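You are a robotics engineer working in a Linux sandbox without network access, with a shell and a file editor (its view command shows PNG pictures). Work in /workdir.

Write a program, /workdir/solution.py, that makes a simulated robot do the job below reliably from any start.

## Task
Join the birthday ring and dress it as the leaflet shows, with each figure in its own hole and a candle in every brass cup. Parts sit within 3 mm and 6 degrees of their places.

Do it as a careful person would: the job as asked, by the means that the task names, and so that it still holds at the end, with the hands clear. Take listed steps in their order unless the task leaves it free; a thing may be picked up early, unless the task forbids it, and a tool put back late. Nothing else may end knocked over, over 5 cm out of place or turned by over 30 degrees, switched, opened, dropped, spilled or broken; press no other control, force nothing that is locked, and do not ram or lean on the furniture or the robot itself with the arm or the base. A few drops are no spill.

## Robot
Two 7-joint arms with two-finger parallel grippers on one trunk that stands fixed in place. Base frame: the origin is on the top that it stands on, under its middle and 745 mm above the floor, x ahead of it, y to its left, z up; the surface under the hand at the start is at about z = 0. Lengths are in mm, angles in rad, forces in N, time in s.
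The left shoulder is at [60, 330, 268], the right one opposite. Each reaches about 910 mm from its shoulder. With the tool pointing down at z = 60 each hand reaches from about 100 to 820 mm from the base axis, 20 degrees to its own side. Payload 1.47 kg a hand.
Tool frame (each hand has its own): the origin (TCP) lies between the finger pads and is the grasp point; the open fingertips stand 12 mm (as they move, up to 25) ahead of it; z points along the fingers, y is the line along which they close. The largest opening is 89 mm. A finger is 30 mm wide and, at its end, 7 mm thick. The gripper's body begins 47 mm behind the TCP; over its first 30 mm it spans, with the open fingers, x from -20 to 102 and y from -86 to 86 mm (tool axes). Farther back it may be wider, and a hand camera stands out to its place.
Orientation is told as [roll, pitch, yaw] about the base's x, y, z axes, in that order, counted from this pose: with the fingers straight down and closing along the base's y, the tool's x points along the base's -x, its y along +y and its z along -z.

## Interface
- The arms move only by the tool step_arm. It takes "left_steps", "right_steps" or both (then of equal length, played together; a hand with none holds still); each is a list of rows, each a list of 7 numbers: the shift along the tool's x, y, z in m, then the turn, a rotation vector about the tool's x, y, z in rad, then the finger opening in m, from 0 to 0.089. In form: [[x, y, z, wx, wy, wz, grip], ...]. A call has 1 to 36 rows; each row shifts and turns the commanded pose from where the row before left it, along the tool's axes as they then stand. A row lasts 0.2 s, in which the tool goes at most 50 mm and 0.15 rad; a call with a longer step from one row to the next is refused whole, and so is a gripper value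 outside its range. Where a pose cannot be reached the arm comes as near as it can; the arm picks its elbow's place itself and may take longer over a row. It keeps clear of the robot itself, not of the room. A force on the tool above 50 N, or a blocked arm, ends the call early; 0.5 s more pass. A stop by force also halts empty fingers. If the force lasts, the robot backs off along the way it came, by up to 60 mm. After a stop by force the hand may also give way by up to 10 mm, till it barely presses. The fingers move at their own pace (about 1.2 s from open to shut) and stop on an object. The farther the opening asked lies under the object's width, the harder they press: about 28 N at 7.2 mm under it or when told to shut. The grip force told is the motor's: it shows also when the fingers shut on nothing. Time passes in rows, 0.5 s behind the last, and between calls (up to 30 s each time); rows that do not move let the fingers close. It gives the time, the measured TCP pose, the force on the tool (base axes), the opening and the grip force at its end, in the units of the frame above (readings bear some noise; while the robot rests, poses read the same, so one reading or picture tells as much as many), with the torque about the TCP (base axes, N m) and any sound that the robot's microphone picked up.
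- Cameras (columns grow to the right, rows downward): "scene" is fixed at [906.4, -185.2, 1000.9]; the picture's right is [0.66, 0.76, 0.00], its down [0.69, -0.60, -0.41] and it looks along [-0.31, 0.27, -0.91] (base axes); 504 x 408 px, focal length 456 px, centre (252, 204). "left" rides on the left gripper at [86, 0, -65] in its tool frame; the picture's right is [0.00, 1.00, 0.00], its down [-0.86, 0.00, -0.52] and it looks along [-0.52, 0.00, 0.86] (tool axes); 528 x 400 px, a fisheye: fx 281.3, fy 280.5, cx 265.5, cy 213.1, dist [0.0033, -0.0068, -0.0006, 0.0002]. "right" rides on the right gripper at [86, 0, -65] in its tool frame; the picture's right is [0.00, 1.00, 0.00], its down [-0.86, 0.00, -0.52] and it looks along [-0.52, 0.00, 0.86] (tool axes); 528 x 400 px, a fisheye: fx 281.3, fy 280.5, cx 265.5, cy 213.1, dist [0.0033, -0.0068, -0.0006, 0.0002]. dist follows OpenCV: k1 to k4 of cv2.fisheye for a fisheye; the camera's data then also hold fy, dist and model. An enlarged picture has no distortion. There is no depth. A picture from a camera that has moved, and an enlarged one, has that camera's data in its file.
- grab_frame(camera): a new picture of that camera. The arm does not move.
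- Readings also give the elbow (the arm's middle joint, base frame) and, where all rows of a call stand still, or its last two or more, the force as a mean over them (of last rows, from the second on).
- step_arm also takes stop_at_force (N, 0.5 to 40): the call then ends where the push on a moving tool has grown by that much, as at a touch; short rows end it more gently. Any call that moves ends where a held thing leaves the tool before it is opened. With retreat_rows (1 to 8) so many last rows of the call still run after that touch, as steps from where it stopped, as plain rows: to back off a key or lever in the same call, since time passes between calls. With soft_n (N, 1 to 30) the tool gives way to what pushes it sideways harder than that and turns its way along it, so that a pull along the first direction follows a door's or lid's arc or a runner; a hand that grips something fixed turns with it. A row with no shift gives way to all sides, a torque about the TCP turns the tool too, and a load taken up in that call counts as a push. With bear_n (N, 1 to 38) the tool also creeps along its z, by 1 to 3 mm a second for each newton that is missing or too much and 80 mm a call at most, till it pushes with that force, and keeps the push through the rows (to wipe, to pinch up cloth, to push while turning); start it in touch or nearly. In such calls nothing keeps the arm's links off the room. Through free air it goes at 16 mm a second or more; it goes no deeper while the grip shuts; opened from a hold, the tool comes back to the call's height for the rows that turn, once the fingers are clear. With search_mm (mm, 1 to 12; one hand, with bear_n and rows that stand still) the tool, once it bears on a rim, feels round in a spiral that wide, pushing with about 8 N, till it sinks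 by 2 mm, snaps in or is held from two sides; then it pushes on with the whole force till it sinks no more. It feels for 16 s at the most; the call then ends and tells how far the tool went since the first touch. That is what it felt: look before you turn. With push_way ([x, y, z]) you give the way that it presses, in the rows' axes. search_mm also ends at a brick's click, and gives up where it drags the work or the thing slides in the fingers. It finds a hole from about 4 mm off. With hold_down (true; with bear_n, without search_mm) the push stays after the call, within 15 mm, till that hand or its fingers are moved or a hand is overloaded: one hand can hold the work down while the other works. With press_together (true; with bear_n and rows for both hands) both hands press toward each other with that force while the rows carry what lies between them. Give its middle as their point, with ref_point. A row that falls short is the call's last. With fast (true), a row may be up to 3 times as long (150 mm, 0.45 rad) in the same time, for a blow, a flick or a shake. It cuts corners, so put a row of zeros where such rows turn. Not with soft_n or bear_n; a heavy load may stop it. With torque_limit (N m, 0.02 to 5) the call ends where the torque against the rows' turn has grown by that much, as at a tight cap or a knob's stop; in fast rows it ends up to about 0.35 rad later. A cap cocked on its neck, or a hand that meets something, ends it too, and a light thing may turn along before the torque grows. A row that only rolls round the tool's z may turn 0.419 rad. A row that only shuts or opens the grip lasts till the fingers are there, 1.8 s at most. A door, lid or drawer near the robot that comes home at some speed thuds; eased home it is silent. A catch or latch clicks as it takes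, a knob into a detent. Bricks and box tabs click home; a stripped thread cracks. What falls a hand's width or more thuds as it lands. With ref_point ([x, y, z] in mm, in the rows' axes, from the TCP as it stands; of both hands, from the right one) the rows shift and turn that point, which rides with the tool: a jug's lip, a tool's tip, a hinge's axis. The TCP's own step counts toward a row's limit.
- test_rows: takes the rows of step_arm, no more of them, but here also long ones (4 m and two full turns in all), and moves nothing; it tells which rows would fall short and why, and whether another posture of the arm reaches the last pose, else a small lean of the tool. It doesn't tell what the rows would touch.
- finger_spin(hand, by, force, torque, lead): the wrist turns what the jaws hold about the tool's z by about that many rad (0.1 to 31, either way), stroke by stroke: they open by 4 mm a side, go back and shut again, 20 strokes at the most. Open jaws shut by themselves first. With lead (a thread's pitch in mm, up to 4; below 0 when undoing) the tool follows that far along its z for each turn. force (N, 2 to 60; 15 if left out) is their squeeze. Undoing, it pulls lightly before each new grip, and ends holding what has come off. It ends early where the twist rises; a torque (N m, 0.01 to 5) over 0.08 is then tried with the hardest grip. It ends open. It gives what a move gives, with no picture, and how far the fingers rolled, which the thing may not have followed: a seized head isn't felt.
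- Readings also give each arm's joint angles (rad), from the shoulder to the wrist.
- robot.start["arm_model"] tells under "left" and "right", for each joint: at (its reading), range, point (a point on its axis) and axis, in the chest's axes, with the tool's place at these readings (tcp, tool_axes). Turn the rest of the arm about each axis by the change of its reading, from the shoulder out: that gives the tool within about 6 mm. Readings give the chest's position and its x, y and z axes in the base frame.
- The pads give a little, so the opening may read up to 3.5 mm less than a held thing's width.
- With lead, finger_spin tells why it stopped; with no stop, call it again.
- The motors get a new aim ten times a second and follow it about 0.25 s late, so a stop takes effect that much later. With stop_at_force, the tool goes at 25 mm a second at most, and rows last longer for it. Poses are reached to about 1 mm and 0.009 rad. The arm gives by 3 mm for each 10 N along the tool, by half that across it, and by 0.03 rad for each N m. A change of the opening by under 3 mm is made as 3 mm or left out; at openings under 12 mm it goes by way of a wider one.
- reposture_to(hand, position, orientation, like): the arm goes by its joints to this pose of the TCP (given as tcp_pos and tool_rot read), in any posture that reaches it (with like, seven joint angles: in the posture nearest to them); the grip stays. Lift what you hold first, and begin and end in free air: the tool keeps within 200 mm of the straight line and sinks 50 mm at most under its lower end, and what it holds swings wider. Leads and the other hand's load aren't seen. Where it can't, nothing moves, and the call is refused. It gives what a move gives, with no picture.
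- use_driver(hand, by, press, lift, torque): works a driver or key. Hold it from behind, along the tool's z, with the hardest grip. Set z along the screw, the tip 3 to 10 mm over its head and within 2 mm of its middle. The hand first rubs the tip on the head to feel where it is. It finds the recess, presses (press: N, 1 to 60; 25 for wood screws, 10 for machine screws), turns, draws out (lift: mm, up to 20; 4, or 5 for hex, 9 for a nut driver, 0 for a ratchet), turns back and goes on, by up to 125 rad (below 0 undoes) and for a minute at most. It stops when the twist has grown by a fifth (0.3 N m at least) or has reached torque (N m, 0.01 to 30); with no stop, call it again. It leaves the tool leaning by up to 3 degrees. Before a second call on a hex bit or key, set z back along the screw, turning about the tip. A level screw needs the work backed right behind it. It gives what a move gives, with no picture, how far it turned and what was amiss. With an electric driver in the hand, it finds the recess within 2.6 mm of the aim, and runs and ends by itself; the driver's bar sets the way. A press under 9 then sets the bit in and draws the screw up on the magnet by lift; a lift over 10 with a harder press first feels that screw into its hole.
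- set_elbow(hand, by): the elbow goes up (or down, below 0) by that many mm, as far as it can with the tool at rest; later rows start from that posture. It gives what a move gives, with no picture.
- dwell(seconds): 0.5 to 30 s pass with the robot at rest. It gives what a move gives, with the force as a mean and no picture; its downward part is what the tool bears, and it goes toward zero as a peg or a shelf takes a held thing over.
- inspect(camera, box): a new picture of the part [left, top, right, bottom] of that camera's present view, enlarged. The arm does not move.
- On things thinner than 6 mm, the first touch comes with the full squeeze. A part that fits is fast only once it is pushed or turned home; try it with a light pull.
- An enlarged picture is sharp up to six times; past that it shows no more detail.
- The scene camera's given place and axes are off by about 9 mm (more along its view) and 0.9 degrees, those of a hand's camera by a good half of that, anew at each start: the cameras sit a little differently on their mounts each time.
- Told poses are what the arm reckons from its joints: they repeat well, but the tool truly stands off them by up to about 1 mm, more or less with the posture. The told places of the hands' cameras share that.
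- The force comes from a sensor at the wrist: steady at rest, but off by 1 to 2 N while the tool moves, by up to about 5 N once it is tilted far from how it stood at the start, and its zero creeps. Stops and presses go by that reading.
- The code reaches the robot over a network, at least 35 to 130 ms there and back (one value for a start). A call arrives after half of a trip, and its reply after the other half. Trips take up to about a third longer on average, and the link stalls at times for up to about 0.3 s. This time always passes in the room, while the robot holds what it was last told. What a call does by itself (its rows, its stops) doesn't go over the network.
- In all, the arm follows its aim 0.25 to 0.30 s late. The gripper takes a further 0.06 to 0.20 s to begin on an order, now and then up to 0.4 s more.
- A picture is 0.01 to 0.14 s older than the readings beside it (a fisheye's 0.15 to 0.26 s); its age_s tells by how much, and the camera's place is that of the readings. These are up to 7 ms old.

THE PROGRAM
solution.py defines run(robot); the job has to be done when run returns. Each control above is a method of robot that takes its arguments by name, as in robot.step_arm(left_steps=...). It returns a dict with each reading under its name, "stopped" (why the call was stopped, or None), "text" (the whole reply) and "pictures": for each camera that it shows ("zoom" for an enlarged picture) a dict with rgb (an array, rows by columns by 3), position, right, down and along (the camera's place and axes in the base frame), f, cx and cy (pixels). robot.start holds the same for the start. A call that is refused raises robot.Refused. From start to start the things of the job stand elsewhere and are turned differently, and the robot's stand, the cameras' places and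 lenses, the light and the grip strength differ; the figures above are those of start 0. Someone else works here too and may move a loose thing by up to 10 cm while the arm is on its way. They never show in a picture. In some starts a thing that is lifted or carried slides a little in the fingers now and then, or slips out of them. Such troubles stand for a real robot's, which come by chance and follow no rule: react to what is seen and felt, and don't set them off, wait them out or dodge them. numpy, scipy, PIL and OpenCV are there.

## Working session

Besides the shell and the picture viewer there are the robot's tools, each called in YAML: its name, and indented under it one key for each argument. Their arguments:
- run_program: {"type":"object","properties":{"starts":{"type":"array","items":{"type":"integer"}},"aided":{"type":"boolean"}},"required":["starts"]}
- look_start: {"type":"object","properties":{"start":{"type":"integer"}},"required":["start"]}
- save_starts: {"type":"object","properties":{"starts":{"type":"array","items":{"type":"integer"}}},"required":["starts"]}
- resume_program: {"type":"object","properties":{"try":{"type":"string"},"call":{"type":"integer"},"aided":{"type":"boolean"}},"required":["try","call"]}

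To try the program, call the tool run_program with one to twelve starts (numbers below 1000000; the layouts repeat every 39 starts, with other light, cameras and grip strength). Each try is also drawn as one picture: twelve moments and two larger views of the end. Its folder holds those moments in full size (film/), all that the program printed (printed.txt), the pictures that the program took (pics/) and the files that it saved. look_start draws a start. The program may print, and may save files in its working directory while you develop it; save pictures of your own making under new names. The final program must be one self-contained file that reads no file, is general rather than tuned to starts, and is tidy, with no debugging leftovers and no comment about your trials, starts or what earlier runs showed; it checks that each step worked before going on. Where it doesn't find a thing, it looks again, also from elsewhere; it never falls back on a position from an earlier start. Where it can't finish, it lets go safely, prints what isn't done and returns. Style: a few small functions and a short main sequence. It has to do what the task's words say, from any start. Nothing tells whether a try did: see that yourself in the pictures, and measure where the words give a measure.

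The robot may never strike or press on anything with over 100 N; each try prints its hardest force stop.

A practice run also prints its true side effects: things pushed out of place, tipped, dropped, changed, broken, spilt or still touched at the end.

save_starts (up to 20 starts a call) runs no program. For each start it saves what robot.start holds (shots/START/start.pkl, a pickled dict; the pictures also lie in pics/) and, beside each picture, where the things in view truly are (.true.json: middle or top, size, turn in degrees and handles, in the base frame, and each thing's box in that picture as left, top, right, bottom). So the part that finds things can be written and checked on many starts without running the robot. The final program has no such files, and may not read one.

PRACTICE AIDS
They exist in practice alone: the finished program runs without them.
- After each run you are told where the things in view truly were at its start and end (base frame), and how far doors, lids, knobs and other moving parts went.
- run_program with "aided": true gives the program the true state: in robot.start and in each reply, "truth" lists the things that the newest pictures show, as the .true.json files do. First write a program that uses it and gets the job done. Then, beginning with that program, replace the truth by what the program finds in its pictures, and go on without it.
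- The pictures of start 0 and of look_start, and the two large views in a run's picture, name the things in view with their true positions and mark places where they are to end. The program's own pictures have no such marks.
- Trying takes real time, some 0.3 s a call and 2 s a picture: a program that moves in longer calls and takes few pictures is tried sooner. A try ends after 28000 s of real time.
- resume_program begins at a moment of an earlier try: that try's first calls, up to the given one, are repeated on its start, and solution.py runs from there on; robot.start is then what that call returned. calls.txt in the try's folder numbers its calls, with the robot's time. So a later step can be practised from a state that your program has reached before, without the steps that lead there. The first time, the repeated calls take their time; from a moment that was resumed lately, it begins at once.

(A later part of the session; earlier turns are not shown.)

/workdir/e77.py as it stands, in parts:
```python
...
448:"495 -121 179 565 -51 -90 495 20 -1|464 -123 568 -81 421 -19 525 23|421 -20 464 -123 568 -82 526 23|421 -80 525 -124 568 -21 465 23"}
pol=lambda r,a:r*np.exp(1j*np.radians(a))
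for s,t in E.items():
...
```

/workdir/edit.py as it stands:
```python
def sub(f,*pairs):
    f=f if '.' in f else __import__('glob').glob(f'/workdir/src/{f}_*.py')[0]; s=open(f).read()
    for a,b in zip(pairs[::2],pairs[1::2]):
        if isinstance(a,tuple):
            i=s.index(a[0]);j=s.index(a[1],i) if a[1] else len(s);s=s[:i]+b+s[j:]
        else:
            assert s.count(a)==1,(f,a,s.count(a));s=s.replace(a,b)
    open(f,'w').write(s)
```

View /workdir/tmp/a.png

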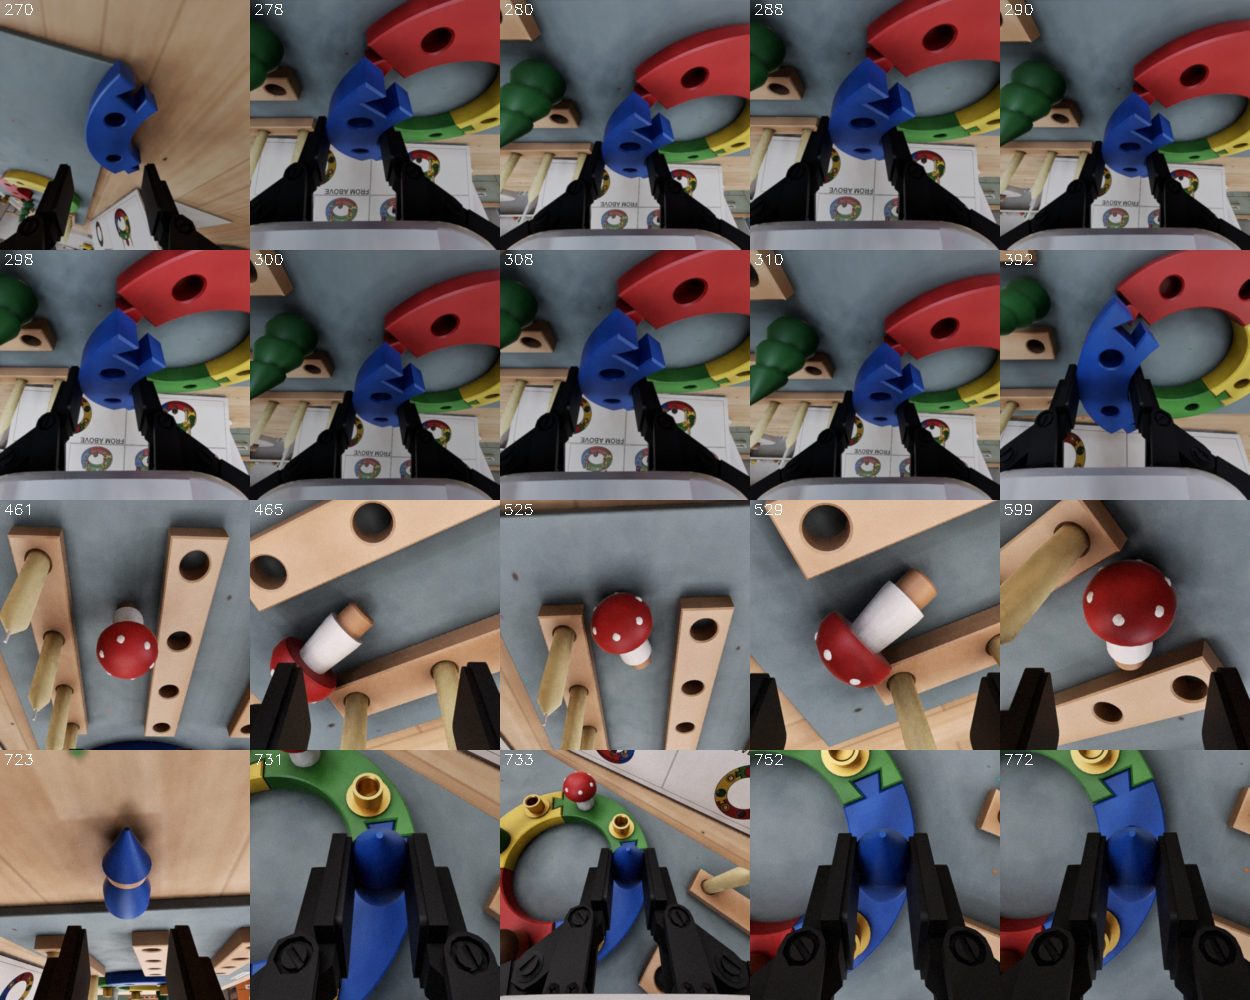

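run_program:
  starts: [449,450,451,452,453,454,455,456,457,458,459,460]
  aided: false

```text
start 449: the program ran to its end; ended at 1979 s after 816 calls; force stops 0; side effects: none; picture: runs/044_start449/film.png
truly, at the start (base frame, mm): yellow ring quarter middle [698.0, -457.0, 19.0], turned 41.0 degrees; red ring quarter middle [706.0, -266.0, 19.0], turned 48.0 degrees; blue ring quarter middle [472.0, -338.0, 19.0], turned 60.0 degrees; brass candle cup middle [763.0, -145.0, 14.0], turned 68.0 degrees; brass candle cup middle [687.0, 250.0, 14.0], turned 26.0 degrees; brass candle cup middle [696.0, 49.0, 23.0], turned 168.0 degrees; brass candle cup middle [596.0, 229.0, 14.0], turned -52.0 degrees; birthday candle middle [470.0, -6.0, 49.0], turned 90.0 degrees; birthday candle middle [470.0, 48.0, 49.0], turned 90.0 degrees; birthday candle middle [470.0, 102.0, 49.0], turned 90.0 degrees; birthday candle middle [470.0, 156.0, 49.0], turned 90.0 degrees; turned toadstool figure middle [594.0, 135.0, 38.0], turned 124.0 degrees; turned fir figure middle [587.0, 25.0, 31.0], turned -121.0 degrees; turned acorn figure middle [698.0, 102.0, 39.0], turned -48.0 degrees; turned gnome figure middle [528.0, 270.0, 12.0], turned 163.0 degrees; green ring quarter middle [475.0, -150.0, 19.0], turned 90.0 degrees
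truly, at the end (base frame, mm): yellow ring quarter middle [547.0, -220.0, 19.0], turned -179.0 degrees; red ring quarter middle [615.0, -149.0, 19.0], turned -89.0 degrees; blue ring quarter middle [544.0, -79.0, 19.0], turned 0.0 degrees; brass candle cup middle [517.0, -223.0, 31.0], turned -139.0 degrees; brass candle cup middle [575.0, -77.0, 31.0], turned 114.0 degrees; brass candle cup middle [472.0, -120.0, 31.0], turned 127.0 degrees; brass candle cup middle [618.0, -179.0, 31.0], turned 128.0 degrees; birthday candle middle [472.0, -121.0, 71.0], turned 75.0 degrees; birthday candle middle [517.0, -223.0, 71.0], turned 59.0 degrees; birthday candle middle [618.0, -179.0, 71.0], turned 44.0 degrees; birthday candle middle [575.0, -77.0, 71.0], turned 46.0 degrees; turned toadstool figure middle [473.0, -181.0, 46.0], turned 74.0 degrees; turned fir figure middle [577.0, -222.0, 52.0], turned 173.0 degrees; turned acorn figure middle [618.0, -119.0, 47.0], turned -60.0 degrees; turned gnome figure middle [514.0, -77.0, 53.0], turned 32.0 degrees

start 450: the program ran to its end; ended at 1833 s after 802 calls; force stops 0; side effects: none; picture: runs/044_start450/film.png
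truly, at the start (base frame, mm): yellow ring quarter middle [453.0, -296.0, 19.0], turned 69.0 degrees; red ring quarter middle [595.0, -194.0, 19.0], turned -27.0 degrees; blue ring quarter middle [591.0, -27.0, 19.0], turned 114.0 degrees; brass candle cup middle [587.0, 102.0, 23.0], turned -77.0 degrees; brass candle cup middle [411.0, 290.0, 23.0], turned -84.0 degrees; brass candle cup middle [589.0, 253.0, 23.0], turned -72.0 degrees; brass candle cup middle [512.0, 320.0, 23.0], turned 20.0 degrees; birthday candle middle [370.0, 144.0, 49.0], turned 90.0 degrees; birthday candle middle [370.0, 198.0, 49.0], turned 90.0 degrees; birthday candle middle [370.0, 252.0, 49.0], turned 90.0 degrees; birthday candle middle [370.0, 306.0, 49.0], turned 90.0 degrees; turned toadstool figure middle [412.0, 241.0, 38.0], turned -168.0 degrees; turned fir figure middle [323.0, 237.0, 44.0], turned 89.0 degrees; turned acorn figure middle [596.0, 355.0, 39.0], turned 97.0 degrees; turned gnome figure middle [494.0, 384.0, 36.0], turned -132.0 degrees; birthday ring leaflet middle [188.0, -52.0, 133.0], turned 89.0 degrees
truly, at the end (base frame, mm): yellow ring quarter middle [445.0, -70.0, 19.0], turned 180.0 degrees; red ring quarter middle [515.0, 0.0, 19.0], turned -90.0 degrees; blue ring quarter middle [445.0, 70.0, 19.0], turned 0.0 degrees; brass candle cup middle [372.0, 30.0, 31.0], turned -123.0 degrees; brass candle cup middle [414.0, -73.0, 31.0], turned -93.0 degrees; brass candle cup middle [518.0, -30.0, 31.0], turned -116.0 degrees; brass candle cup middle [476.0, 72.0, 31.0], turned -8.0 degrees; birthday candle middle [372.0, 30.0, 71.0], turned 84.0 degrees; birthday candle middle [414.0, -73.0, 71.0], turned 38.0 degrees; birthday candle middle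 [518.0, -30.0, 71.0], turned 131.0 degrees; birthday candle middle [476.0, 72.0, 71.0], turned 113.0 degrees; turned toadstool figure middle [371.0, -30.0, 46.0], turned 174.0 degrees; turned fir figure middle [475.0, -73.0, 52.0], turned 26.0 degrees; turned acorn figure middle [518.0, 30.0, 47.0], turned 38.0 degrees; turned gnome figure middle [415.0, 73.0, 53.0], turned 156.0 degrees
Setback: the blue quarter is not where it was.

start 451: the program ran to its end; ended at 1668 s after 712 calls; force stops 0; side effects: none; picture: runs/044_start451/film.png
truly, at the start (base frame, mm): yellow ring quarter middle [631.0, -313.0, 19.0], turned -34.0 degrees; red ring quarter middle [725.0, -3.0, 19.0], turned 72.0 degrees; blue ring quarter middle [457.0, -372.0, 19.0], turned -64.0 degrees; brass candle cup middle [724.0, 310.0, 23.0], turned 4.0 degrees; brass candle cup middle [659.0, 317.0, 23.0], turned 17.0 degrees; brass candle cup middle [704.0, 222.0, 23.0], turned 144.0 degrees; brass candle cup middle [650.0, 256.0, 25.0], turned 90.0 degrees; birthday candle middle [470.0, 94.0, 49.0], turned 90.0 degrees; birthday candle middle [470.0, 148.0, 49.0], turned 90.0 degrees; birthday candle middle [470.0, 202.0, 49.0], turned 90.0 degrees; birthday candle middle [470.0, 256.0, 49.0], turned 90.0 degrees; turned toadstool figure middle [518.0, 225.0, 38.0], turned 97.0 degrees; turned fir figure middle [618.0, 7.0, 23.0], turned -177.0 degrees; turned acorn figure middle [527.0, 352.0, 30.0], turned 46.0 degrees; turned gnome figure middle [610.0, 290.0, 45.0], turned -91.0 degrees; birthday ring leaflet middle [281.0, 4.0, 133.0], turned 88.0 degrees
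truly, at the end (base frame, mm): yellow ring quarter middle [544.0, -120.0, 19.0], turned 179.0 degrees; red ring quarter middle [615.0, -50.0, 19.0], turned -90.0 degrees; blue ring quarter middle [545.0, 21.0, 19.0], turned -1.0 degrees; brass candle cup middle [575.0, 24.0, 31.0], turned -53.0 degrees; brass candle cup middle [618.0, -81.0, 31.0], turned -53.0 degrees; brass candle cup middle [514.0, -123.0, 31.0], turned 77.0 degrees; brass candle cup middle [471.0, -19.0, 31.0], turned 37.0 degrees; birthday candle middle [471.0, -19.0, 71.0], turned 78.0 degrees; birthday candle middle [514.0, -124.0, 71.0], turned 38.0 degrees; birthday candle middle [618.0, -80.0, 71.0], turned 35.0 degrees; birthday candle middle [575.0, 24.0, 71.0], turned 62.0 degrees; turned toadstool figure middle [470.0, -79.0, 46.0], turned 70.0 degrees; turned fir figure middle [575.0, -123.0, 52.0], turned 174.0 degrees; turned acorn figure middle [618.0, -20.0, 47.0], turned 17.0 degrees; turned gnome figure middle [515.0, 25.0, 53.0], turned -136.0 degrees

start 452: the program ran to its end; ended at 1809 s after 788 calls; force stops 0; side effects: none; picture: runs/044_start452/film.png
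truly, at the start (base frame, mm): yellow ring quarter middle [569.0, -315.0, 19.0], turned 90.0 degrees; red ring quarter middle [709.0, -175.0, 19.0], turned -133.0 degrees; blue ring quarter middle [461.0, -375.0, 19.0], turned -56.0 degrees; brass candle cup middle [538.0, -53.0, 23.0], turned 155.0 degrees; brass candle cup middle [622.0, 132.0, 24.0], turned -24.0 degrees; brass candle cup middle [534.0, 289.0, 14.0], turned -16.0 degrees; brass candle cup middle [674.0, 227.0, 24.0], turned -77.0 degrees; birthday candle middle [470.0, 44.0, 49.0], turned 90.0 degrees; birthday candle middle [470.0, 98.0, 49.0], turned 90.0 degrees; birthday candle middle [470.0, 152.0, 49.0], turned 90.0 degrees; birthday candle middle [470.0, 206.0, 49.0], turned 90.0 degrees; turned toadstool figure middle [682.0, 124.0, 38.0], turned 139.0 degrees; turned fir figure middle [450.0, -207.0, 44.0], turned -155.0 degrees; turned acorn figure middle [527.0, 220.0, 39.0], turned 62.0 degrees; turned gnome figure middle [478.0, 269.0, 45.0], turned -171.0 degrees; birthday ring leaflet middle [285.0, -100.0, 133.0], turned 90.0 degrees
truly, at the end (base frame, mm): yellow ring quarter middle [546.0, -170.0, 19.0], turned -180.0 degrees; red ring quarter middle [616.0, -98.0, 19.0], turned -89.0 degrees; blue ring quarter middle [545.0, -29.0, 19.0], turned 1.0 degrees; brass candle cup middle [516.0, -173.0, 31.0], turned 128.0 degrees; brass candle cup middle [473.0, -70.0, 31.0], turned -63.0 degrees; brass candle cup middle [576.0, -26.0, 31.0], turned -47.0 degrees; brass candle cup middle [619.0, -129.0, 31.0], turned -127.0 degrees; birthday candle middle [473.0, -70.0, 71.0], turned 76.0 degrees; birthday candle middle [516.0, -173.0, 71.0], turned 38.0 degrees; birthday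 candle middle [620.0, -129.0, 71.0], turned 42.0 degrees; birthday candle middle [576.0, -26.0, 71.0], turned 56.0 degrees; turned toadstool figure middle [474.0, -130.0, 46.0], turned 80.0 degrees; turned fir figure middle [577.0, -173.0, 52.0], turned -156.0 degrees; turned acorn figure middle [619.0, -68.0, 47.0], turned 3.0 degrees; turned gnome figure middle [515.0, -26.0, 53.0], turned 174.0 degrees
Setback: the yellow quarter is not where it was.

start 453: the program ran to its end; ended at 1843 s after 749 calls; force stops 0; side effects: none; picture: runs/044_start453/film.png
truly, at the start (base frame, mm): yellow ring quarter middle [649.0, -216.0, 19.0], turned 172.0 degrees; red ring quarter middle [665.0, -374.0, 19.0], turned -114.0 degrees; blue ring quarter middle [430.0, -439.0, 19.0], turned -88.0 degrees; brass candle cup middle [536.0, 39.0, 24.0], turned 132.0 degrees; brass candle cup middle [636.0, 51.0, 23.0], turned 56.0 degrees; brass candle cup middle [475.0, 204.0, 23.0], turned -113.0 degrees; brass candle cup middle [600.0, 156.0, 25.0], turned 90.0 degrees; birthday candle middle [420.0, -6.0, 49.0], turned 90.0 degrees; birthday candle middle [420.0, 48.0, 49.0], turned 90.0 degrees; birthday candle middle [420.0, 102.0, 49.0], turned 90.0 degrees; birthday candle middle [420.0, 156.0, 49.0], turned 90.0 degrees; turned toadstool figure middle [467.0, 83.0, 38.0], turned 142.0 degrees; turned fir figure middle [389.0, 204.0, 44.0], turned -111.0 degrees; turned acorn figure middle [575.0, 254.0, 30.0], turned -54.0 degrees; turned gnome figure middle [652.0, 192.0, 45.0], turned -156.0 degrees; green ring quarter middle [425.0, -150.0, 19.0], turned 90.0 degrees
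truly, at the end (base frame, mm): yellow ring quarter middle [495.0, -220.0, 19.0], turned 180.0 degrees; red ring quarter middle [566.0, -150.0, 19.0], turned -91.0 degrees; blue ring quarter middle [495.0, -79.0, 19.0], turned 0.0 degrees; brass candle cup middle [421.0, -119.0, 31.0], turned 97.0 degrees; brass candle cup middle [464.0, -223.0, 31.0], turned 5.0 degrees; brass candle cup middle [526.0, -76.0, 31.0], turned -172.0 degrees; brass candle cup middle [568.0, -181.0, 31.0], turned 173.0 degrees; birthday candle middle [421.0, -118.0, 71.0], turned 70.0 degrees; birthday candle middle [464.0, -223.0, 71.0], turned 43.0 degrees; birthday candle middle [568.0, -181.0, 71.0], turned 43.0 degrees; birthday candle middle [525.0, -76.0, 71.0], turned 48.0 degrees; turned toadstool figure middle [422.0, -180.0, 46.0], turned 105.0 degrees; turned fir figure middle [525.0, -223.0, 52.0], turned 172.0 degrees; turned acorn figure middle [569.0, -120.0, 47.0], turned -106.0 degrees; turned gnome figure middle [466.0, -75.0, 53.0], turned 145.0 degrees
Setback: the yellow quarter is not where it was.

start 454: the program ran to its end; ended at 1877 s after 787 calls; force stops 0; side effects: none; picture: runs/044_start454/film.png
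truly, at the start (base frame, mm): yellow ring quarter middle [574.0, -297.0, 19.0], turned 180.0 degrees; red ring quarter middle [634.0, -212.0, 19.0], turned 179.0 degrees; blue ring quarter middle [424.0, -315.0, 19.0], turned 90.0 degrees; brass candle cup middle [568.0, 72.0, 23.0], turned -179.0 degrees; brass candle cup middle [458.0, 229.0, 23.0], turned 60.0 degrees; brass candle cup middle [597.0, 302.0, 14.0], turned -13.0 degrees; brass candle cup middle [532.0, 229.0, 24.0], turned 153.0 degrees; birthday candle middle [420.0, 44.0, 49.0], turned 90.0 degrees; birthday candle middle [420.0, 98.0, 49.0], turned 90.0 degrees; birthday candle middle [420.0, 152.0, 49.0], turned 90.0 degrees; birthday candle middle [420.0, 206.0, 49.0], turned 90.0 degrees; turned toadstool figure middle [524.0, 300.0, 29.0], turned 53.0 degrees; turned fir figure middle [639.0, -60.0, 44.0], turned 107.0 degrees; turned acorn figure middle [650.0, 160.0, 39.0], turned 133.0 degrees; turned gnome figure middle [570.0, 128.0, 45.0], turned -148.0 degrees; birthday ring leaflet middle [228.0, -41.0, 133.0], turned 84.0 degrees
truly, at the end (base frame, mm): yellow ring quarter middle [495.0, -169.0, 19.0], turned 180.0 degrees; red ring quarter middle [565.0, -98.0, 19.0], turned -90.0 degrees; blue ring quarter middle [493.0, -27.0, 19.0], turned 0.0 degrees; brass candle cup middle [420.0, -68.0, 31.0], turned 158.0 degrees; brass candle cup middle [465.0, -171.0, 31.0], turned 37.0 degrees; brass candle cup middle [524.0, -24.0, 31.0], turned -173.0 degrees; brass candle cup middle [567.0, -128.0, 31.0], turned 106.0 degrees; birthday candle middle [420.0, -68.0, 71.0], turned 93.0 degrees; birthday candle middle [465.0, -171.0, 71.0], turned 77.0 degrees; birthday candle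 middle [568.0, -128.0, 71.0], turned 40.0 degrees; birthday candle middle [523.0, -24.0, 71.0], turned 51.0 degrees; turned toadstool figure middle [421.0, -128.0, 46.0], turned -6.0 degrees; turned fir figure middle [525.0, -171.0, 52.0], turned 67.0 degrees; turned acorn figure middle [567.0, -68.0, 47.0], turned 94.0 degrees; turned gnome figure middle [464.0, -24.0, 53.0], turned -172.0 degrees
Setback: the cup is not where it was.

start 455: the program ran to its end; ended at 2210 s after 894 calls; force stops 0; side effects: none; picture: runs/044_start455/film.png
truly, at the start (base frame, mm): yellow ring quarter middle [469.0, -265.0, 19.0], turned 90.0 degrees; red ring quarter middle [598.0, -309.0, 19.0], turned -81.0 degrees; blue ring quarter middle [341.0, -365.0, 19.0], turned -41.0 degrees; brass candle cup middle [640.0, -116.0, 14.0], turned 11.0 degrees; brass candle cup middle [397.0, 329.0, 14.0], turned -137.0 degrees; brass candle cup middle [459.0, 333.0, 14.0], turned 97.0 degrees; brass candle cup middle [593.0, 336.0, 14.0], turned 123.0 degrees; birthday candle middle [370.0, 94.0, 49.0], turned 90.0 degrees; birthday candle middle [369.0, 147.0, 49.0], turned 91.0 degrees; birthday candle middle [370.0, 202.0, 49.0], turned 90.0 degrees; birthday candle middle [370.0, 256.0, 49.0], turned 90.0 degrees; turned toadstool figure middle [504.0, 184.0, 38.0], turned 179.0 degrees; turned fir figure middle [481.0, 60.0, 44.0], turned 125.0 degrees; turned acorn figure middle [419.0, 224.0, 39.0], turned 68.0 degrees; turned gnome figure middle [395.0, 159.0, 29.0], turned -1.0 degrees; green ring quarter middle [375.0, -50.0, 19.0], turned 90.0 degrees
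truly, at the end (base frame, mm): yellow ring quarter middle [446.0, -120.0, 19.0], turned 180.0 degrees; red ring quarter middle [516.0, -50.0, 19.0], turned -90.0 degrees; blue ring quarter middle [445.0, 20.0, 19.0], turned 0.0 degrees; brass candle cup middle [372.0, -20.0, 31.0], turned 42.0 degrees; brass candle cup middle [415.0, -123.0, 31.0], turned -157.0 degrees; brass candle cup middle [518.0, -80.0, 31.0], turned 73.0 degrees; brass candle cup middle [476.0, 22.0, 31.0], turned 67.0 degrees; birthday candle middle [372.0, -20.0, 71.0], turned 71.0 degrees; birthday candle middle [415.0, -122.0, 71.0], turned 36.0 degrees; birthday candle middle [519.0, -80.0, 71.0], turned 40.0 degrees; birthday candle middle [476.0, 22.0, 71.0], turned 124.0 degrees; turned toadstool figure middle [373.0, -81.0, 46.0], turned 148.0 degrees; turned fir figure middle [476.0, -123.0, 52.0], turned 75.0 degrees; turned acorn figure middle [519.0, -20.0, 47.0], turned 24.0 degrees; turned gnome figure middle [415.0, 22.0, 53.0], turned 128.0 degrees
Setback: the gnome is not where it was.

start 456: the program ran to its end; ended at 2119 s after 873 calls; force stops 0; side effects: none; picture: runs/044_start456/film.png
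truly, at the start (base frame, mm): yellow ring quarter middle [569.0, -165.0, 19.0], turned 90.0 degrees; red ring quarter middle [700.0, -73.0, 19.0], turned -150.0 degrees; blue ring quarter middle [459.0, -191.0, 19.0], turned -107.0 degrees; brass candle cup middle [718.0, 406.0, 23.0], turned -47.0 degrees; brass candle cup middle [618.0, 337.0, 23.0], turned -84.0 degrees; brass candle cup middle [555.0, 432.0, 14.0], turned -65.0 degrees; brass candle cup middle [703.0, 256.0, 23.0], turned -159.0 degrees; birthday candle middle [470.0, 194.0, 49.0], turned 90.0 degrees; birthday candle middle [470.0, 248.0, 49.0], turned 90.0 degrees; birthday candle middle [470.0, 302.0, 49.0], turned 90.0 degrees; birthday candle middle [470.0, 356.0, 49.0], turned 90.0 degrees; turned toadstool figure middle [638.0, 450.0, 29.0], turned 50.0 degrees; turned fir figure middle [360.0, 334.0, 14.0], turned 73.0 degrees; turned acorn figure middle [492.0, 391.0, 39.0], turned 8.0 degrees; turned gnome figure middle [562.0, 414.0, 34.0], turned 141.0 degrees; birthday ring leaflet middle [289.0, 52.0, 133.0], turned 89.0 degrees
truly, at the end (base frame, mm): yellow ring quarter middle [545.0, -21.0, 19.0], turned 180.0 degrees; red ring quarter middle [616.0, 50.0, 19.0], turned -90.0 degrees; blue ring quarter middle [545.0, 121.0, 19.0], turned 0.0 degrees; brass candle cup middle [619.0, 19.0, 31.0], turned -110.0 degrees; brass candle cup middle [515.0, -24.0, 31.0], turned -99.0 degrees; brass candle cup middle [575.0, 123.0, 31.0], turned -112.0 degrees; brass candle cup middle [473.0, 80.0, 31.0], turned -173.0 degrees; birthday candle middle [473.0, 80.0, 71.0], turned 75.0 degrees; birthday candle middle [515.0, -24.0, 71.0], turned 52.0 degrees; birthday candle middle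 [619.0, 19.0, 71.0], turned 49.0 degrees; birthday candle middle [575.0, 123.0, 71.0], turned 65.0 degrees; turned toadstool figure middle [473.0, 20.0, 46.0], turned -27.0 degrees; turned fir figure middle [575.0, -24.0, 52.0], turned 83.0 degrees; turned acorn figure middle [619.0, 80.0, 47.0], turned -4.0 degrees; turned gnome figure middle [515.0, 123.0, 53.0], turned 6.0 degrees
Setback: there is no way to take the cup.
Setback: no gnome is to be found.

start 457: the program ran to its end; ended at 1615 s after 682 calls; force stops 0; side effects: none; picture: runs/044_start457/film.png
truly, at the start (base frame, mm): yellow ring quarter middle [594.0, -356.0, 19.0], turned 111.0 degrees; red ring quarter middle [726.0, -387.0, 19.0], turned -116.0 degrees; blue ring quarter middle [460.0, -268.0, 19.0], turned 58.0 degrees; brass candle cup middle [658.0, -46.0, 23.0], turned 155.0 degrees; brass candle cup middle [680.0, 264.0, 23.0], turned 50.0 degrees; brass candle cup middle [530.0, 286.0, 14.0], turned -119.0 degrees; brass candle cup middle [675.0, 209.0, 24.0], turned -85.0 degrees; birthday candle middle [470.0, 44.0, 49.0], turned 90.0 degrees; birthday candle middle [470.0, 98.0, 49.0], turned 90.0 degrees; birthday candle middle [470.0, 152.0, 49.0], turned 90.0 degrees; birthday candle middle [470.0, 206.0, 49.0], turned 90.0 degrees; turned toadstool figure middle [591.0, 282.0, 29.0], turned -90.0 degrees; turned fir figure middle [436.0, 255.0, 44.0], turned 140.0 degrees; turned acorn figure middle [591.0, 207.0, 39.0], turned 136.0 degrees; turned gnome figure middle [704.0, 117.0, 45.0], turned -161.0 degrees; birthday ring leaflet middle [285.0, -100.0, 133.0], turned 90.0 degrees
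truly, at the end (base frame, mm): yellow ring quarter middle [548.0, -171.0, 19.0], turned -180.0 degrees; red ring quarter middle [618.0, -99.0, 19.0], turned -90.0 degrees; blue ring quarter middle [546.0, -29.0, 19.0], turned 0.0 degrees; brass candle cup middle [473.0, -70.0, 31.0], turned 144.0 degrees; brass candle cup middle [620.0, -129.0, 31.0], turned -66.0 degrees; brass candle cup middle [577.0, -27.0, 31.0], turned -156.0 degrees; brass candle cup middle [517.0, -174.0, 31.0], turned -157.0 degrees; birthday candle middle [473.0, -70.0, 71.0], turned 78.0 degrees; birthday candle middle [517.0, -174.0, 71.0], turned 45.0 degrees; birthday candle middle [620.0, -129.0, 71.0], turned 44.0 degrees; birthday candle middle [577.0, -27.0, 71.0], turned 56.0 degrees; turned toadstool figure middle [474.0, -130.0, 46.0], turned -157.0 degrees; turned fir figure middle [578.0, -173.0, 52.0], turned 5.0 degrees; turned acorn figure middle [620.0, -69.0, 47.0], turned 88.0 degrees; turned gnome figure middle [517.0, -26.0, 53.0], turned 172.0 degrees

start 458: the program ran to its end; ended at 1969 s after 821 calls; force stops 0; side effects: none; picture: runs/044_start458/film.png
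truly, at the start (base frame, mm): yellow ring quarter middle [577.0, -80.0, 19.0], turned 168.0 degrees; red ring quarter middle [658.0, -334.0, 19.0], turned 136.0 degrees; blue ring quarter middle [368.0, -451.0, 19.0], turned -33.0 degrees; brass candle cup middle [696.0, -170.0, 13.0], turned -121.0 degrees; brass candle cup middle [557.0, 166.0, 23.0], turned 61.0 degrees; brass candle cup middle [620.0, 209.0, 23.0], turned 156.0 degrees; brass candle cup middle [600.0, 102.0, 25.0], turned -39.0 degrees; birthday candle middle [420.0, -6.0, 49.0], turned 90.0 degrees; birthday candle middle [420.0, 48.0, 49.0], turned 90.0 degrees; birthday candle middle [420.0, 102.0, 49.0], turned 90.0 degrees; birthday candle middle [420.0, 156.0, 49.0], turned 90.0 degrees; turned toadstool figure middle [510.0, 102.0, 40.0], turned 90.0 degrees; turned fir figure middle [462.0, -5.0, 44.0], turned -52.0 degrees; turned acorn figure middle [650.0, 71.0, 39.0], turned -67.0 degrees; turned gnome figure middle [510.0, 48.0, 47.0], turned 90.0 degrees; green ring quarter middle [425.0, -150.0, 19.0], turned 90.0 degrees
truly, at the end (base frame, mm): yellow ring quarter middle [496.0, -220.0, 19.0], turned -179.0 degrees; red ring quarter middle [566.0, -147.0, 19.0], turned -88.0 degrees; blue ring quarter middle [493.0, -78.0, 19.0], turned 1.0 degrees; brass candle cup middle [421.0, -120.0, 31.0], turned 8.0 degrees; brass candle cup middle [569.0, -177.0, 31.0], turned -4.0 degrees; brass candle cup middle [523.0, -75.0, 31.0], turned 106.0 degrees; brass candle cup middle [466.0, -223.0, 31.0], turned -91.0 degrees; birthday candle middle [421.0, -120.0, 71.0], turned 85.0 degrees; birthday candle middle [466.0, -224.0, 71.0], turned 79.0 degrees; birthday candle middle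 [569.0, -177.0, 71.0], turned 41.0 degrees; birthday candle middle [524.0, -76.0, 71.0], turned 56.0 degrees; turned toadstool figure middle [422.0, -180.0, 46.0], turned 54.0 degrees; turned fir figure middle [527.0, -222.0, 52.0], turned -83.0 degrees; turned acorn figure middle [568.0, -117.0, 47.0], turned -96.0 degrees; turned gnome figure middle [462.0, -76.0, 53.0], turned 80.0 degrees
Setback: the right hand did not get there: there is no way.

start 459: the program ran to its end; ended at 2060 s after 853 calls; force stops 0; side effects: none; picture: runs/044_start459/film.png
truly, at the start (base frame, mm): yellow ring quarter middle [513.0, -367.0, 19.0], turned 88.0 degrees; red ring quarter middle [635.0, -350.0, 19.0], turned -144.0 degrees; blue ring quarter middle [424.0, -315.0, 19.0], turned 90.0 degrees; brass candle cup middle [467.0, 14.0, 23.0], turned 21.0 degrees; brass candle cup middle [654.0, 212.0, 23.0], turned 110.0 degrees; brass candle cup middle [648.0, 266.0, 23.0], turned 72.0 degrees; brass candle cup middle [479.0, 144.0, 23.0], turned -54.0 degrees; birthday candle middle [420.0, 44.0, 49.0], turned 90.0 degrees; birthday candle middle [420.0, 98.0, 49.0], turned 90.0 degrees; birthday candle middle [420.0, 152.0, 49.0], turned 90.0 degrees; birthday candle middle [420.0, 206.0, 49.0], turned 90.0 degrees; turned toadstool figure middle [541.0, 258.0, 38.0], turned 17.0 degrees; turned fir figure middle [546.0, 44.0, 44.0], turned 153.0 degrees; turned acorn figure middle [598.0, 256.0, 39.0], turned 179.0 degrees; turned gnome figure middle [545.0, 137.0, 45.0], turned -54.0 degrees; birthday ring leaflet middle [238.0, -162.0, 133.0], turned 89.0 degrees
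truly, at the end (base frame, mm): yellow ring quarter middle [496.0, -170.0, 19.0], turned -180.0 degrees; red ring quarter middle [566.0, -99.0, 19.0], turned -90.0 degrees; blue ring quarter middle [496.0, -29.0, 19.0], turned 0.0 degrees; brass candle cup middle [423.0, -70.0, 31.0], turned 66.0 degrees; brass candle cup middle [569.0, -130.0, 31.0], turned 58.0 degrees; brass candle cup middle [526.0, -27.0, 31.0], turned 22.0 degrees; brass candle cup middle [466.0, -173.0, 31.0], turned -99.0 degrees; birthday candle middle [423.0, -70.0, 71.0], turned 91.0 degrees; birthday candle middle [466.0, -173.0, 71.0], turned 102.0 degrees; birthday candle middle [569.0, -130.0, 71.0], turned 43.0 degrees; birthday candle middle [526.0, -27.0, 71.0], turned 56.0 degrees; turned toadstool figure middle [422.0, -130.0, 46.0], turned -38.0 degrees; turned fir figure middle [527.0, -172.0, 52.0], turned 100.0 degrees; turned acorn figure middle [569.0, -70.0, 47.0], turned 128.0 degrees; turned gnome figure middle [466.0, -26.0, 53.0], turned -81.0 degrees
Setback: the yellow quarter is not where it was.

start 460: the program ran to its end; ended at 1963 s after 810 calls; force stops 0; side effects: none; picture: runs/044_start460/film.png
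truly, at the start (base frame, mm): yellow ring quarter middle [606.0, 22.0, 19.0], turned 23.0 degrees; red ring quarter middle [595.0, -284.0, 19.0], turned -9.0 degrees; blue ring quarter middle [348.0, -223.0, 19.0], turned 83.0 degrees; brass candle cup middle [509.0, 130.0, 23.0], turned -126.0 degrees; brass candle cup middle [440.0, 400.0, 14.0], turned 109.0 degrees; brass candle cup middle [425.0, 316.0, 23.0], turned -119.0 degrees; brass candle cup middle [585.0, 283.0, 23.0], turned 138.0 degrees; birthday candle middle [370.0, 144.0, 49.0], turned 90.0 degrees; birthday candle middle [370.0, 198.0, 49.0], turned 90.0 degrees; birthday candle middle [370.0, 252.0, 49.0], turned 90.0 degrees; birthday candle middle [370.0, 306.0, 49.0], turned 90.0 degrees; turned toadstool figure middle [505.0, 397.0, 29.0], turned 43.0 degrees; turned fir figure middle [335.0, 352.0, 44.0], turned -139.0 degrees; turned acorn figure middle [567.0, 356.0, 39.0], turned 165.0 degrees; turned gnome figure middle [410.0, 197.0, 45.0], turned 78.0 degrees; birthday ring kit board middle [475.0, 0.0, 12.0], turned 90.0 degrees
truly, at the end (base frame, mm): yellow ring quarter middle [446.0, -70.0, 19.0], turned -180.0 degrees; red ring quarter middle [516.0, 0.0, 19.0], turned -90.0 degrees; blue ring quarter middle [445.0, 70.0, 19.0], turned 0.0 degrees; brass candle cup middle [373.0, 31.0, 31.0], turned -172.0 degrees; brass candle cup middle [476.0, 73.0, 31.0], turned 83.0 degrees; brass candle cup middle [416.0, -73.0, 31.0], turned -141.0 degrees; brass candle cup middle [520.0, -30.0, 31.0], turned 96.0 degrees; birthday candle middle [373.0, 30.0, 71.0], turned 81.0 degrees; birthday candle middle [416.0, -73.0, 71.0], turned 39.0 degrees; birthday candle middle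 [520.0, -30.0, 71.0], turned 110.0 degrees; birthday candle middle [477.0, 73.0, 71.0], turned 100.0 degrees; turned toadstool figure middle [373.0, -30.0, 46.0], turned -27.0 degrees; turned fir figure middle [477.0, -72.0, 52.0], turned 144.0 degrees; turned acorn figure middle [519.0, 31.0, 47.0], turned 106.0 degrees; turned gnome figure middle [415.0, 73.0, 53.0], turned 68.0 degrees
Setback: the blue quarter has slipped.
Setback: the cup has slipped.
```

```bash
cd /workdir; python - <<'EOF'
from edit import sub
sub('e77.py',('E={437','pol=lambda'),'''E={449:"547 -220 -179 615 -149 -89 544 -79 0|517 -223 575 -77 472 -120 618 -179|472 -121 517 -223 618 -179 575 -77|473 -181 577 -222 618 -119 514 -77",
450:"445 -70 180 515 0 -90 445 70 0|372 30 414 -73 518 -30 476 72|372 30 414 -73 518 -30 476 72|371 -30 475 -73 518 30 415 73",
451:"544 -120 179 615 -50 -90 545 21 -1|575 24 618 -81 514 -123 471 -19|471 -19 514 -124 618 -80 575 24|470 -79 575 -123 618 -20 515 25",
452:"546 -170 -180 616 -98 -89 545 -29 1|516 -173 473 -70 576 -26 619 -129|473 -70 516 -173 620 -129 576 -26|474 -130 577 -173 619 -68 515 -26",
453:"495 -220 180 566 -150 -91 495 -79 0|421 -119 464 -223 526 -76 568 -181|421 -118 464 -223 568 -181 525 -76|422 -180 525 -223 569 -120 466 -75",
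454:"495 -169 180 565 -98 -90 493 -27 0|420 -68 465 -171 524 -24 567 -128|420 -68 465 -171 568 -128 523 -24|421 -128 525 -171 567 -68 464 -24",
455:"446 -120 180 516 -50 -90 445 20 0|372 -20 415 -123 518 -80 476 22|372 -20 415 -122 519 -80 476 22|373 -81 476 -123 519 -20 415 22",
456:"545 -21 180 616 50 -90 545 121 0|619 19 515 -24 575 123 473 80|473 80 515 -24 619 19 575 123|473 20 575 -24 619 80 515 123",
457:"548 -171 -180 618 -99 -90 546 -29 0|473 -70 620 -129 577 -27 517 -174|473 -70 517 -174 620 -129 577 -27|474 -130 578 -173 620 -69 517 -26",
458:"496 -220 -179 566 -147 -88 493 -78 1|421 -120 569 -177 523 -75 466 -223|421 -120 466 -224 569 -177 524 -76|422 -180 527 -222 568 -117 462 -76",
459:"496 -170 -180 566 -99 -90 496 -29 0|423 -70 569 -130 526 -27 466 -173|423 -70 466 -173 569 -130 526 -27|422 -130 527 -172 569 -70 466 -26",
460:"446 -70 -180 516 0 -90 445 70 0|373 31 476 73 416 -73 520 -30|373 30 416 -73 520 -30 477 73|373 -30 477 -72 519 31 415 73"}
''')
EOF
python e77.py; cmp solution.py tmp/final_043.py
```

```text
449 worst mm 0.9 worst deg 0.8 | ring moved [0.4 0.2] turned 0.8
450 worst mm 1.0 worst deg 0.2 | ring moved [-0.1 -0.1] turned -0.2
451 worst mm 1.6 worst deg 0.7 | ring moved [-0.5  0.4] turned -0.3
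452 worst mm 0.9 worst deg 0.5 | ring moved [1.  0.6] turned 0.5
453 worst mm 1.6 worst deg 0.6 | ring moved [-0.   0.4] turned -0.4
454 worst mm 1.2 worst deg 0.4 | ring moved [-0.9  2.2] turned 0.4
455 worst mm 1.3 worst deg 0.1 | ring moved [ 0.5 -0.2] turned 0.1
456 worst mm 1.0 worst deg 0.0 | ring moved [ 0.4 -0.3] turned -0.0
457 worst mm 1.3 worst deg 0.4 | ring moved [2.  0.2] turned 0.4
458 worst mm 1.5 worst deg 0.7 | ring moved [-0.2  1.1] turned 1.3
459 worst mm 1.0 worst deg 0.1 | ring moved [1.  0.3] turned 0.1
460 worst mm 1.1 worst deg 0.2 | ring moved [1.1 0.2] turned 0.2
```

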